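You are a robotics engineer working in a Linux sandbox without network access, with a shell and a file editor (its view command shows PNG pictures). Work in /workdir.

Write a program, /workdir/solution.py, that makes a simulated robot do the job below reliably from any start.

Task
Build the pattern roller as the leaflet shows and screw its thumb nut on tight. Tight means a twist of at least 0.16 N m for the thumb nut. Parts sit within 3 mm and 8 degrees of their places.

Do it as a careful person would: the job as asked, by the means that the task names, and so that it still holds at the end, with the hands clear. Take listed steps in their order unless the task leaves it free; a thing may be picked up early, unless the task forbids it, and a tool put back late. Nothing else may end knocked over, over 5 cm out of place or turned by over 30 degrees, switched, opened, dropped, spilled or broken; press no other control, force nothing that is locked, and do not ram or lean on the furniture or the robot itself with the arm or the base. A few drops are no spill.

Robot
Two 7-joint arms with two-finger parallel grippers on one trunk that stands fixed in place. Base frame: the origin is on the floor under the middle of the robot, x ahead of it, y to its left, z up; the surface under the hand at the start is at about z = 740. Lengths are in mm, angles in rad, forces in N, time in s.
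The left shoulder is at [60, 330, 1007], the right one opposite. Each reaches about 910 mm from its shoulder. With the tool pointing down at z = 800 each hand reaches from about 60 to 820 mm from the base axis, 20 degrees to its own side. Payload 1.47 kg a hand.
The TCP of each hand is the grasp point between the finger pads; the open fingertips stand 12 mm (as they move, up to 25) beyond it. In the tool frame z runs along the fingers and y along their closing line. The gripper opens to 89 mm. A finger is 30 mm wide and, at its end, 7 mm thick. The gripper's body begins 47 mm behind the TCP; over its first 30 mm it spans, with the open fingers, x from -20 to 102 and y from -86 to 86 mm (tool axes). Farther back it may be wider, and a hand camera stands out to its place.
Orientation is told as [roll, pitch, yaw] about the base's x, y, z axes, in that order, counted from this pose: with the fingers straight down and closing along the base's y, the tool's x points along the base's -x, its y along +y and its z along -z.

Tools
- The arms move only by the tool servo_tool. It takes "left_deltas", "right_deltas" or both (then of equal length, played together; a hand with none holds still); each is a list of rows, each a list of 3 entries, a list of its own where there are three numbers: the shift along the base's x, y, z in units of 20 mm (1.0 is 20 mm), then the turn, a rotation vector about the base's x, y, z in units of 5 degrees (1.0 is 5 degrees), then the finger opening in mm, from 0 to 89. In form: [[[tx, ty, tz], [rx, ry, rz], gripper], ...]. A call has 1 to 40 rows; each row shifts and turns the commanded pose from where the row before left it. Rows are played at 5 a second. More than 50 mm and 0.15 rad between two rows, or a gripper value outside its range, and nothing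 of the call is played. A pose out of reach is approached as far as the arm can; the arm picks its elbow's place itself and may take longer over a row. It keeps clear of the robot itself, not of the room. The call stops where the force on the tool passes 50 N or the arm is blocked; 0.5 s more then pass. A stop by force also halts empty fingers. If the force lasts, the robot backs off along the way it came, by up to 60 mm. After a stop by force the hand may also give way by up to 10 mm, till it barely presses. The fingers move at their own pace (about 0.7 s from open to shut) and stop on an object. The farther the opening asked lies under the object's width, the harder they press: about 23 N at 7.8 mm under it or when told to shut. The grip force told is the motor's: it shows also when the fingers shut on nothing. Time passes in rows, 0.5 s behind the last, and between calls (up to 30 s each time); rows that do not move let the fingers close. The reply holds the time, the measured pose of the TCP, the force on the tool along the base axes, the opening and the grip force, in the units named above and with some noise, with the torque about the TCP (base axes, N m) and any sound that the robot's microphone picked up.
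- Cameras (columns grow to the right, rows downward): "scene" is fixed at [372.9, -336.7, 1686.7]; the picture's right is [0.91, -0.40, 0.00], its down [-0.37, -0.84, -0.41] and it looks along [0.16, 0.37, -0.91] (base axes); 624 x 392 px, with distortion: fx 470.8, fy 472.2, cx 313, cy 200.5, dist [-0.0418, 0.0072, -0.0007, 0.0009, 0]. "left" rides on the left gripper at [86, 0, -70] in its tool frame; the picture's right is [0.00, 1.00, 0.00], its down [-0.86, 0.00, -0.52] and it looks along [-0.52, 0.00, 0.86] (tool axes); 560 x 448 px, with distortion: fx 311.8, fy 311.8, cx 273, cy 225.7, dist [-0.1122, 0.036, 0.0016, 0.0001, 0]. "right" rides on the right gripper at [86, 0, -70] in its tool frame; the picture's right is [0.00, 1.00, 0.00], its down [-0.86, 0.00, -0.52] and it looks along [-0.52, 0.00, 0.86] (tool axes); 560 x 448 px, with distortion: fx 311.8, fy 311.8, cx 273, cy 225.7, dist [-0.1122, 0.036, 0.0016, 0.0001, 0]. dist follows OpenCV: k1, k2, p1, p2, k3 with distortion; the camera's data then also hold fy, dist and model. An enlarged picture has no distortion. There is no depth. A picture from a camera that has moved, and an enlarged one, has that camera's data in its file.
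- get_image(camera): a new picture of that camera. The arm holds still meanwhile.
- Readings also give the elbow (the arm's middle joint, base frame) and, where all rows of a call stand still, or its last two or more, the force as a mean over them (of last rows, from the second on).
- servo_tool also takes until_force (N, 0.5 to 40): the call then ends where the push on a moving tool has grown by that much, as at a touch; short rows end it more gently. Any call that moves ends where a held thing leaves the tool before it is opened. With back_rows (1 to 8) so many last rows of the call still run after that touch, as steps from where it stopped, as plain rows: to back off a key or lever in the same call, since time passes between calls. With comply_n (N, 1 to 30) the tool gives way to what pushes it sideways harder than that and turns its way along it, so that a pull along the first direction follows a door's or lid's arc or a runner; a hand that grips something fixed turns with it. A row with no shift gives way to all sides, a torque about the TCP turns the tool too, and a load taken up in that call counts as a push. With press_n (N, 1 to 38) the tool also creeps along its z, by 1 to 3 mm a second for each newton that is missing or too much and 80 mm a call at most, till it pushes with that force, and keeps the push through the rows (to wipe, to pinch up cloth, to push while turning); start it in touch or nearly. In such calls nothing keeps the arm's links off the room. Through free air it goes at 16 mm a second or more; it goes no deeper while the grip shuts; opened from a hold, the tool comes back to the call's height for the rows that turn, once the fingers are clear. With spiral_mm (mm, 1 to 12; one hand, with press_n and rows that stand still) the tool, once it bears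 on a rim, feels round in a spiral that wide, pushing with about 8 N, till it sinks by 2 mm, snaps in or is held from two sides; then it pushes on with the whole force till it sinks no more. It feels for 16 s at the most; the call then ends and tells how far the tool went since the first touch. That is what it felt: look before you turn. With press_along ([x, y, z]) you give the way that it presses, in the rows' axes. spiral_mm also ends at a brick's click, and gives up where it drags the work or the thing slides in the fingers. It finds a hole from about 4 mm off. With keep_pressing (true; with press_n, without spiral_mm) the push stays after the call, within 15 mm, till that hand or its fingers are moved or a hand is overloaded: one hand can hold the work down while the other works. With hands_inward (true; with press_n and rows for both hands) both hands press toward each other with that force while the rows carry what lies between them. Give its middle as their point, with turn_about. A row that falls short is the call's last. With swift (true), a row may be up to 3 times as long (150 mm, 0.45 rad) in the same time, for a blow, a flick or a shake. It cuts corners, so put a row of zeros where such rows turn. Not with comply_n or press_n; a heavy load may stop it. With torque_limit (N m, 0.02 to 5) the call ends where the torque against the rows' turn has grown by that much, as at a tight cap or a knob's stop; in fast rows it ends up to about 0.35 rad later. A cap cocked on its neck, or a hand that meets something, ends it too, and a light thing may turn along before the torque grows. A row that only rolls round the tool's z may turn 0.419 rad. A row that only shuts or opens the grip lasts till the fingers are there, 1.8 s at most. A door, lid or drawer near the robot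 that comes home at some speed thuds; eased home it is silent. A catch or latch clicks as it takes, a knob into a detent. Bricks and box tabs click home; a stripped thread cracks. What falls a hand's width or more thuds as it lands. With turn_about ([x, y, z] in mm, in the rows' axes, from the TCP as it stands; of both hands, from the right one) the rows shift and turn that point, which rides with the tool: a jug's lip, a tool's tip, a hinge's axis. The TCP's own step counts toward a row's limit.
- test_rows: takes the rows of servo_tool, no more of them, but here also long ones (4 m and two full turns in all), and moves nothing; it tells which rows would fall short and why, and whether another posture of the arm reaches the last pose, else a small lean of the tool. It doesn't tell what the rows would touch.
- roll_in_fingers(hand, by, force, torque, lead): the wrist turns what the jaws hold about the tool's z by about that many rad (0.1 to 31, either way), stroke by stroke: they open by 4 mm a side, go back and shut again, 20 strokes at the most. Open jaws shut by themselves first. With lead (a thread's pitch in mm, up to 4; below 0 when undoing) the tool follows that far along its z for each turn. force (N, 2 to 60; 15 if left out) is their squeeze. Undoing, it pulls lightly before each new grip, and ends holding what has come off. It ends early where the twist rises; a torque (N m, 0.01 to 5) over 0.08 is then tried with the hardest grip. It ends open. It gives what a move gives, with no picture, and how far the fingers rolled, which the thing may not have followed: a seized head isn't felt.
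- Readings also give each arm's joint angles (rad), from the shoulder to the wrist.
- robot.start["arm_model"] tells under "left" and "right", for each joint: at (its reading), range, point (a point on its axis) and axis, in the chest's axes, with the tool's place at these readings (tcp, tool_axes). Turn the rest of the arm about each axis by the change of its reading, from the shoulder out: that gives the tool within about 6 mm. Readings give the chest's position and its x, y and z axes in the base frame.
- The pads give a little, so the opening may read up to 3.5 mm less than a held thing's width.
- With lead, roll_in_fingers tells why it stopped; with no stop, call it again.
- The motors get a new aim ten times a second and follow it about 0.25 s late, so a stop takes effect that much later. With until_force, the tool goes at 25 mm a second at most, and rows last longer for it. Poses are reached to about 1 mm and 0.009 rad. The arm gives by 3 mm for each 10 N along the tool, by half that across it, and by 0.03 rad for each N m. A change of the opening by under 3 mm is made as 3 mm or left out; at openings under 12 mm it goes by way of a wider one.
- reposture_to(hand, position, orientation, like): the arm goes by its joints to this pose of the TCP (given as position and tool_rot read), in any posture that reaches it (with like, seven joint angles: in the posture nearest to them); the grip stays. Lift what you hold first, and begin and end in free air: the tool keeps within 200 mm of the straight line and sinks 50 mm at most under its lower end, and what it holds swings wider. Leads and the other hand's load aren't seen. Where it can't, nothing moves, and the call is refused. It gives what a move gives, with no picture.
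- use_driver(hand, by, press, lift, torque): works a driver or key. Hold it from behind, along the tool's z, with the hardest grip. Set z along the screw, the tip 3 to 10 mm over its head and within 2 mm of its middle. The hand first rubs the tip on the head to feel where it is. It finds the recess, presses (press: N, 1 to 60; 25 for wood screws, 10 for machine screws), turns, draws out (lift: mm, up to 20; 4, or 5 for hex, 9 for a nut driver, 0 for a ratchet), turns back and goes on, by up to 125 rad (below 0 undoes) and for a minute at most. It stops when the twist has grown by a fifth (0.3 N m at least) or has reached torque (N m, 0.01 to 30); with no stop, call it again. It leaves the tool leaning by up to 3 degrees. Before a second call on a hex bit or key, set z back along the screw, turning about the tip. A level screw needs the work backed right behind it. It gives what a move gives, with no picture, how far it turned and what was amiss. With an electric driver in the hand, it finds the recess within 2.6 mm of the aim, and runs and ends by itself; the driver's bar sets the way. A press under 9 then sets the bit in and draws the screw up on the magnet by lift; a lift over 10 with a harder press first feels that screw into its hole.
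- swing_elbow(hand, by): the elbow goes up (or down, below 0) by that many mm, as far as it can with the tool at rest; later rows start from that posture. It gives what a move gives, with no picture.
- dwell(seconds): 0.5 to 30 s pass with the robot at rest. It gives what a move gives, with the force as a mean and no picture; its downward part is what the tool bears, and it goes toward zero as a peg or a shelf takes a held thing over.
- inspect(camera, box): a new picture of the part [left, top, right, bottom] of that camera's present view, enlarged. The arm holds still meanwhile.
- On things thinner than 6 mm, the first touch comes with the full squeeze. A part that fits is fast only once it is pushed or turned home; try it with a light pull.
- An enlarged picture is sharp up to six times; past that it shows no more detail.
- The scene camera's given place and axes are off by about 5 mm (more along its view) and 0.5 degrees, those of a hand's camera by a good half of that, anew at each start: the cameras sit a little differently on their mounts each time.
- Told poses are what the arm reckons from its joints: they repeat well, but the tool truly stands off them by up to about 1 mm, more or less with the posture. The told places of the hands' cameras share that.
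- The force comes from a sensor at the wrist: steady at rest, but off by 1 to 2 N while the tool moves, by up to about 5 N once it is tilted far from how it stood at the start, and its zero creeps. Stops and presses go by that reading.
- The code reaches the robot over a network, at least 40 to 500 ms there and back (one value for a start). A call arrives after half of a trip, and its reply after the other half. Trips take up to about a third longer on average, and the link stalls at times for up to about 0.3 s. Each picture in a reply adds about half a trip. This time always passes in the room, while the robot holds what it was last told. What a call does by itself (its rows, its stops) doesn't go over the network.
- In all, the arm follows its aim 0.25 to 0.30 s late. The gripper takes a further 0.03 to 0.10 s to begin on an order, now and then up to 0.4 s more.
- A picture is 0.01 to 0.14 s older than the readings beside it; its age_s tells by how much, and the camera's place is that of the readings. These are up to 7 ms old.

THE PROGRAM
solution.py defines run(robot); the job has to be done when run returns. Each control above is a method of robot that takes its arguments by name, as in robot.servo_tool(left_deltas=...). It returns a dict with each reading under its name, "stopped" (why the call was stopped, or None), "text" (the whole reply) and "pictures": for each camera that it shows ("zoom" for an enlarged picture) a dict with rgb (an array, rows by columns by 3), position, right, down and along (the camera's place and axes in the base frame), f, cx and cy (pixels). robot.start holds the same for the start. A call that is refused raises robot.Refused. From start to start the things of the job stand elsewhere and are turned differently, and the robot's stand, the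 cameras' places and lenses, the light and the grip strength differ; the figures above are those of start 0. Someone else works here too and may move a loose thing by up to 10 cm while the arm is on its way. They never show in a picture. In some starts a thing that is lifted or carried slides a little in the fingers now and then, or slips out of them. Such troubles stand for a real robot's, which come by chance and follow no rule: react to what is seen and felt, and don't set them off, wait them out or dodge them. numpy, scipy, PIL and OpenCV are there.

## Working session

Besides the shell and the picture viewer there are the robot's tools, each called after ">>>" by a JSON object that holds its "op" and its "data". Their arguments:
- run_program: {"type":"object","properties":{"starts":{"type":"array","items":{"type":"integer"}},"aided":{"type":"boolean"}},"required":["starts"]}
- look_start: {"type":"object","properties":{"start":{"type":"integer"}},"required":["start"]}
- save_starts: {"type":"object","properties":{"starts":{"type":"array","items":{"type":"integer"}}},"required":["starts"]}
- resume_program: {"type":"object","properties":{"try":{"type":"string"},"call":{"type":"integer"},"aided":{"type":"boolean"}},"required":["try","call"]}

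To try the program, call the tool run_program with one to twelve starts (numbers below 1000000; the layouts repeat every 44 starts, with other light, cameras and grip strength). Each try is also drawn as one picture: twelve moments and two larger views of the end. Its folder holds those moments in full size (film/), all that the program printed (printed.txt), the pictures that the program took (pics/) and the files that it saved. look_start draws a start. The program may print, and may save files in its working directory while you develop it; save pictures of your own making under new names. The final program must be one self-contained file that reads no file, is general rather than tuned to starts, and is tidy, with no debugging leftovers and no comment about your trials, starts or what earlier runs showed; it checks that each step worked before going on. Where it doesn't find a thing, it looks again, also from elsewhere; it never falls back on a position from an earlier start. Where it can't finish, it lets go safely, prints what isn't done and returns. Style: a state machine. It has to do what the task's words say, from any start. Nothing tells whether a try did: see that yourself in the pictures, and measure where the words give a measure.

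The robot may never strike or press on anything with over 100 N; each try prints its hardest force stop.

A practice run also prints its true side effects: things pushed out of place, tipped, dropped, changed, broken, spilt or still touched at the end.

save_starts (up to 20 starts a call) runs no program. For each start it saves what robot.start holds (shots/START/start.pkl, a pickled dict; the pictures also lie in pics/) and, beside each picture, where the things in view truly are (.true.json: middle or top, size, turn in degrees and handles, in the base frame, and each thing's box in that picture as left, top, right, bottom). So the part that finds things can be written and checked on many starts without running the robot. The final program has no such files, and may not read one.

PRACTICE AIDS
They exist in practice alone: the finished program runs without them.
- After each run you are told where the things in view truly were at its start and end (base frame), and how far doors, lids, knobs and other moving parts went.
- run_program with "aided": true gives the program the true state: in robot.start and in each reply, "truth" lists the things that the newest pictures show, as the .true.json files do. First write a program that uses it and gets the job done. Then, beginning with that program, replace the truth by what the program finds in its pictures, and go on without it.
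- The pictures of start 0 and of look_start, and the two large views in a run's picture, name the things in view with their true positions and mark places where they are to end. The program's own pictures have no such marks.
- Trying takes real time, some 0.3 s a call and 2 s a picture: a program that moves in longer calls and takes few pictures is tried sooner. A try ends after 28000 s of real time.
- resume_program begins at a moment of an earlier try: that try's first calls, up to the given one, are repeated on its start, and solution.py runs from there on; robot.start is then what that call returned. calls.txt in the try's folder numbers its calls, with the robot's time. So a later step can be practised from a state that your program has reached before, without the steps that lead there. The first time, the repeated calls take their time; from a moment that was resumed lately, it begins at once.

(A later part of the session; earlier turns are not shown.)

View /workdir/runs/019_start133/film.png

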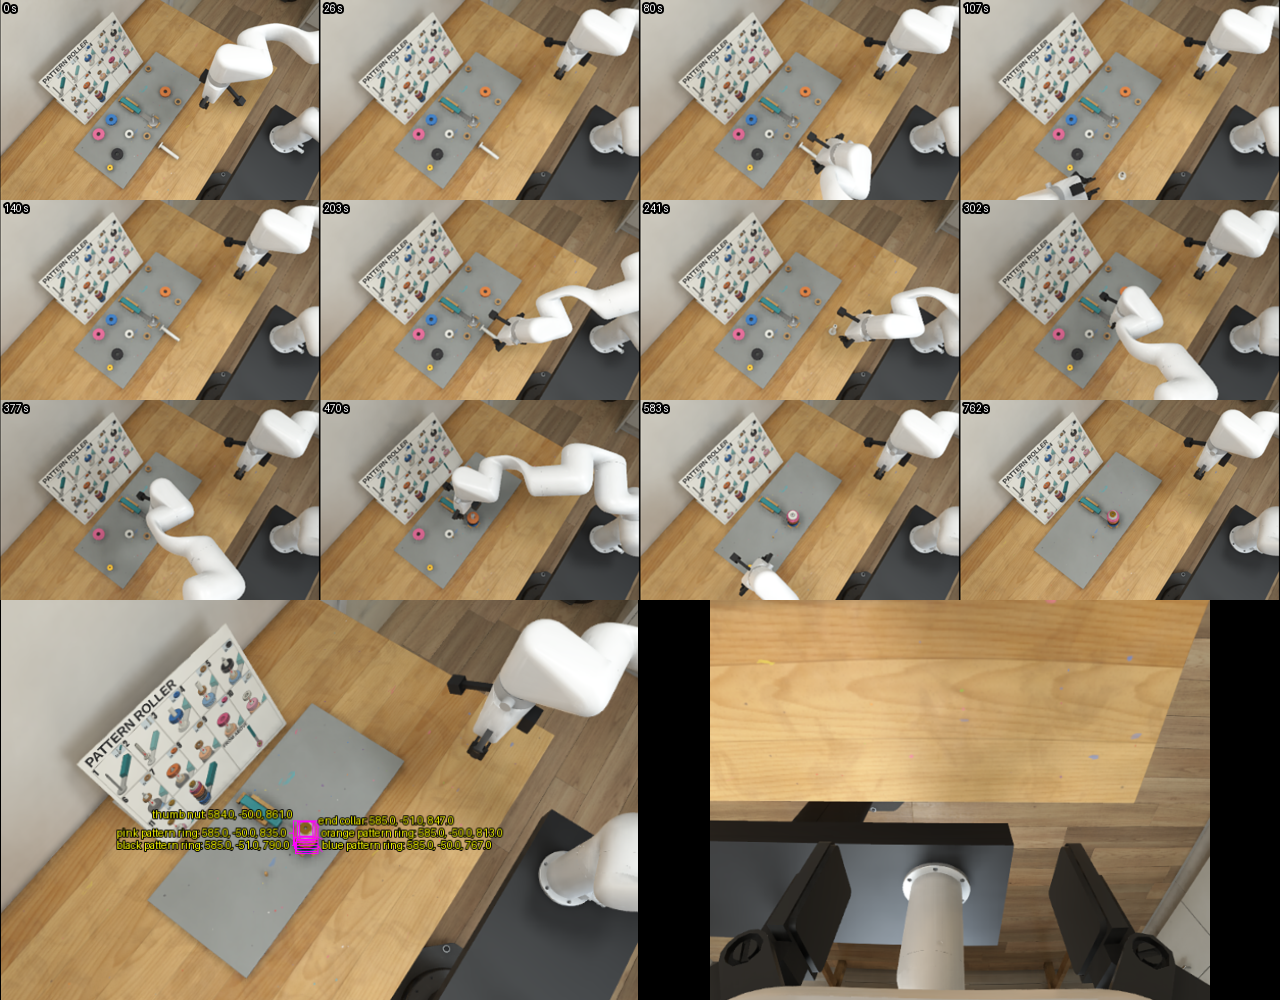

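View /workdir/runs/019_start135/film.png

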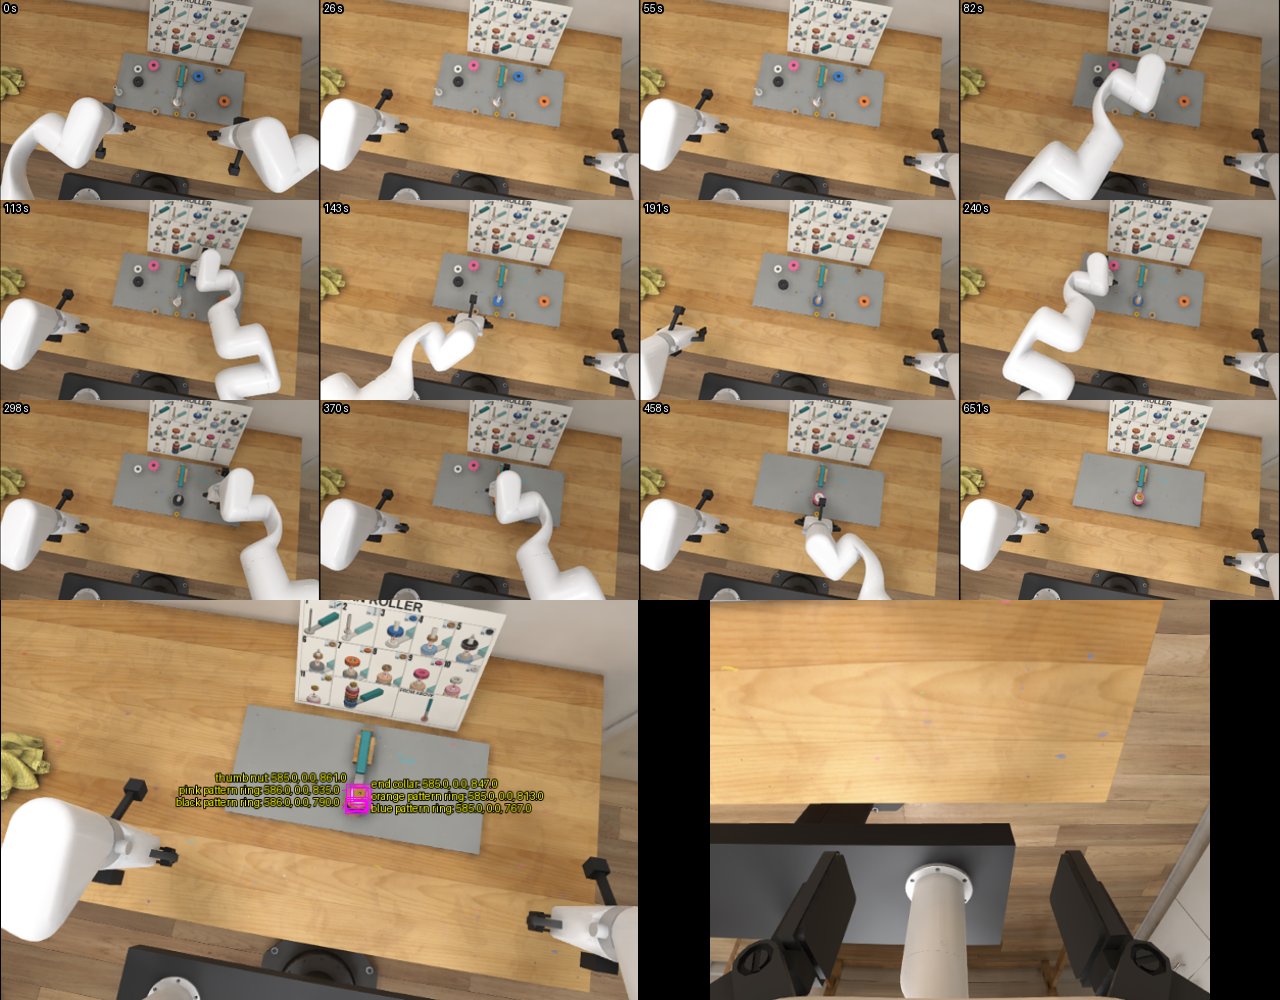

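```bash
cd /workdir; for d in runs/018_start* runs/019_start*; do echo "== $d"; cat $d/printed.txt; done
```

```text
== runs/018_start100
blue ring: it slipped out of the fingers
The roller is built and its nut is tightened to 0.22 N m.
== runs/018_start101
The roller is built and its nut is tightened to 0.22 N m.
== runs/018_start102
thumb nut: it slipped out of the fingers
The roller is built and its nut is tightened to 0.22 N m.
== runs/018_start103
The roller is built and its nut is tightened to 0.22 N m.
== runs/018_start105
The roller is built and its nut is tightened to 0.22 N m.
== runs/018_start107
The roller is built and its nut is tightened to 0.22 N m.
== runs/018_start110
core: it couldn't be grasped straight
spacer: it had moved
spacer: it lay elsewhere
The roller is built and its nut is tightened to 0.22 N m.
== runs/018_start112
orange ring: it slipped out of the fingers
The roller is built and its nut is tightened to 0.22 N m.
== runs/018_start113
The roller is built and its nut is tightened to 0.22 N m.
== runs/018_start117
The roller is built and its nut is tightened to 0.22 N m.
== runs/018_start119
The roller is built and its nut is tightened to 0.22 N m.
== runs/018_start122
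The roller is built and its nut is tightened to 0.22 N m.
== runs/019_start133
core: it couldn't be grasped straight
core: it slipped out of the fingers
core: it wasn't in its place on the axle
core: it couldn't be grasped straight
The roller is built and its nut is tightened to 0.22 N m.
== runs/019_start135
black ring: it slipped out of the fingers
spacer: the fingers missed it
spacer: it lay elsewhere
The roller is built and its nut is tightened to 0.22 N m.
== runs/019_start136
black ring: it had moved
black ring: it lay elsewhere
The roller is built and its nut is tightened to 0.22 N m.
== runs/019_start142
core: it couldn't be grasped straight
The roller is built and its nut is tightened to 0.22 N m.
== runs/019_start152
core: it couldn't be grasped straight
The roller is built and its nut is tightened to 0.22 N m.
== runs/019_start158
blue ring: it had moved
blue ring: it lay elsewhere
The roller is built and its nut is tightened to 0.22 N m.
== runs/019_start159
core: it couldn't be grasped straight
The roller is built and its nut is tightened to 0.22 N m.
== runs/019_start162
thumb nut: it wasn't where it seemed to be
thumb nut: it couldn't be grasped straight
The roller is built and its nut is tightened to 0.22 N m.
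== runs/019_start165
pink ring: it had moved
pink ring: it lay elsewhere
The roller is built and its nut is tightened to 0.22 N m.
== runs/019_start170
The roller is built and its nut is tightened to 0.22 N m.
== runs/019_start173
The roller is built and its nut is tightened to 0.22 N m.
== runs/019_start175
The roller is built and its nut is tightened to 0.22 N m.
```

```bash
cd /workdir; cmp solution.py dev/final_v1.py && echo unchanged; python -m py_compile solution.py && echo compiles; grep -nE "^(import|from) " solution.py; grep -nE "open\(|imwrite|imread|pickle|np\.(save|load)|truth|debug|TODO|earlier run|trial" solution.py; rm -rf __pycache__; sed -n 1,30p solution.py
```

```text
unchanged
compiles
8:from collections import Counter
9:from contextlib import suppress
10:from dataclasses import dataclass
11:from enum import Enum
12:from functools import cached_property
13:from heapq import heappop, heappush
14:from itertools import product
16:import cv2
17:import numpy as np
18:from scipy.spatial.transform import Rotation
592:    trials = sorted(map(best_place, [guess.axis, *resting_axes(kind)]), key=lambda trial: -trial[0])
593:    starts = ([upright[0]] + [pose for _, pose in trials if pose.tilt < 110][:5]
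594:              + [pose for _, pose in trials if pose.tilt >= 110][:3])
638:    trials = []
644:        trials.append((scores.max() - 0.002 * abs(degrees),
646:    trials.sort(key=lambda trial: -trial[0])
647:    fits = [fit(view, shape, pose, (2, 2, 2), 5, kind.squeeze) for _, pose in trials[:3]]
649:    return pose if found + trials[0][0] > 0.7 else None
"""Builds the pattern roller of the leaflet and screws its thumb nut tight.

All parts are bodies of revolution, so each is described by its profile and found by matching
that profile's outline to the edges in the pictures of the hand cameras. A state machine takes
the parts in the leaflet's order: look, grasp, measure in the hand, thread on the axle, check.
Lengths are in mm, angles in degrees, forces in N, all in the base frame unless noted.
"""
from collections import Counter
from contextlib import suppress
from dataclasses import dataclass
from enum import Enum
from functools import cached_property
from heapq import heappop, heappush
from itertools import product

import cv2
import numpy as np
from scipy.spatial.transform import Rotation

# ---------------------------------------------------------------------------------- geometry

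X, Y, UP = np.eye(3)


def unit(vectors):
    return vectors / np.maximum(np.linalg.norm(vectors, axis=-1, keepdims=True), 1e-9)


def across(axis):
    """Two unit vectors at right angles to the axis and to each other."""
```

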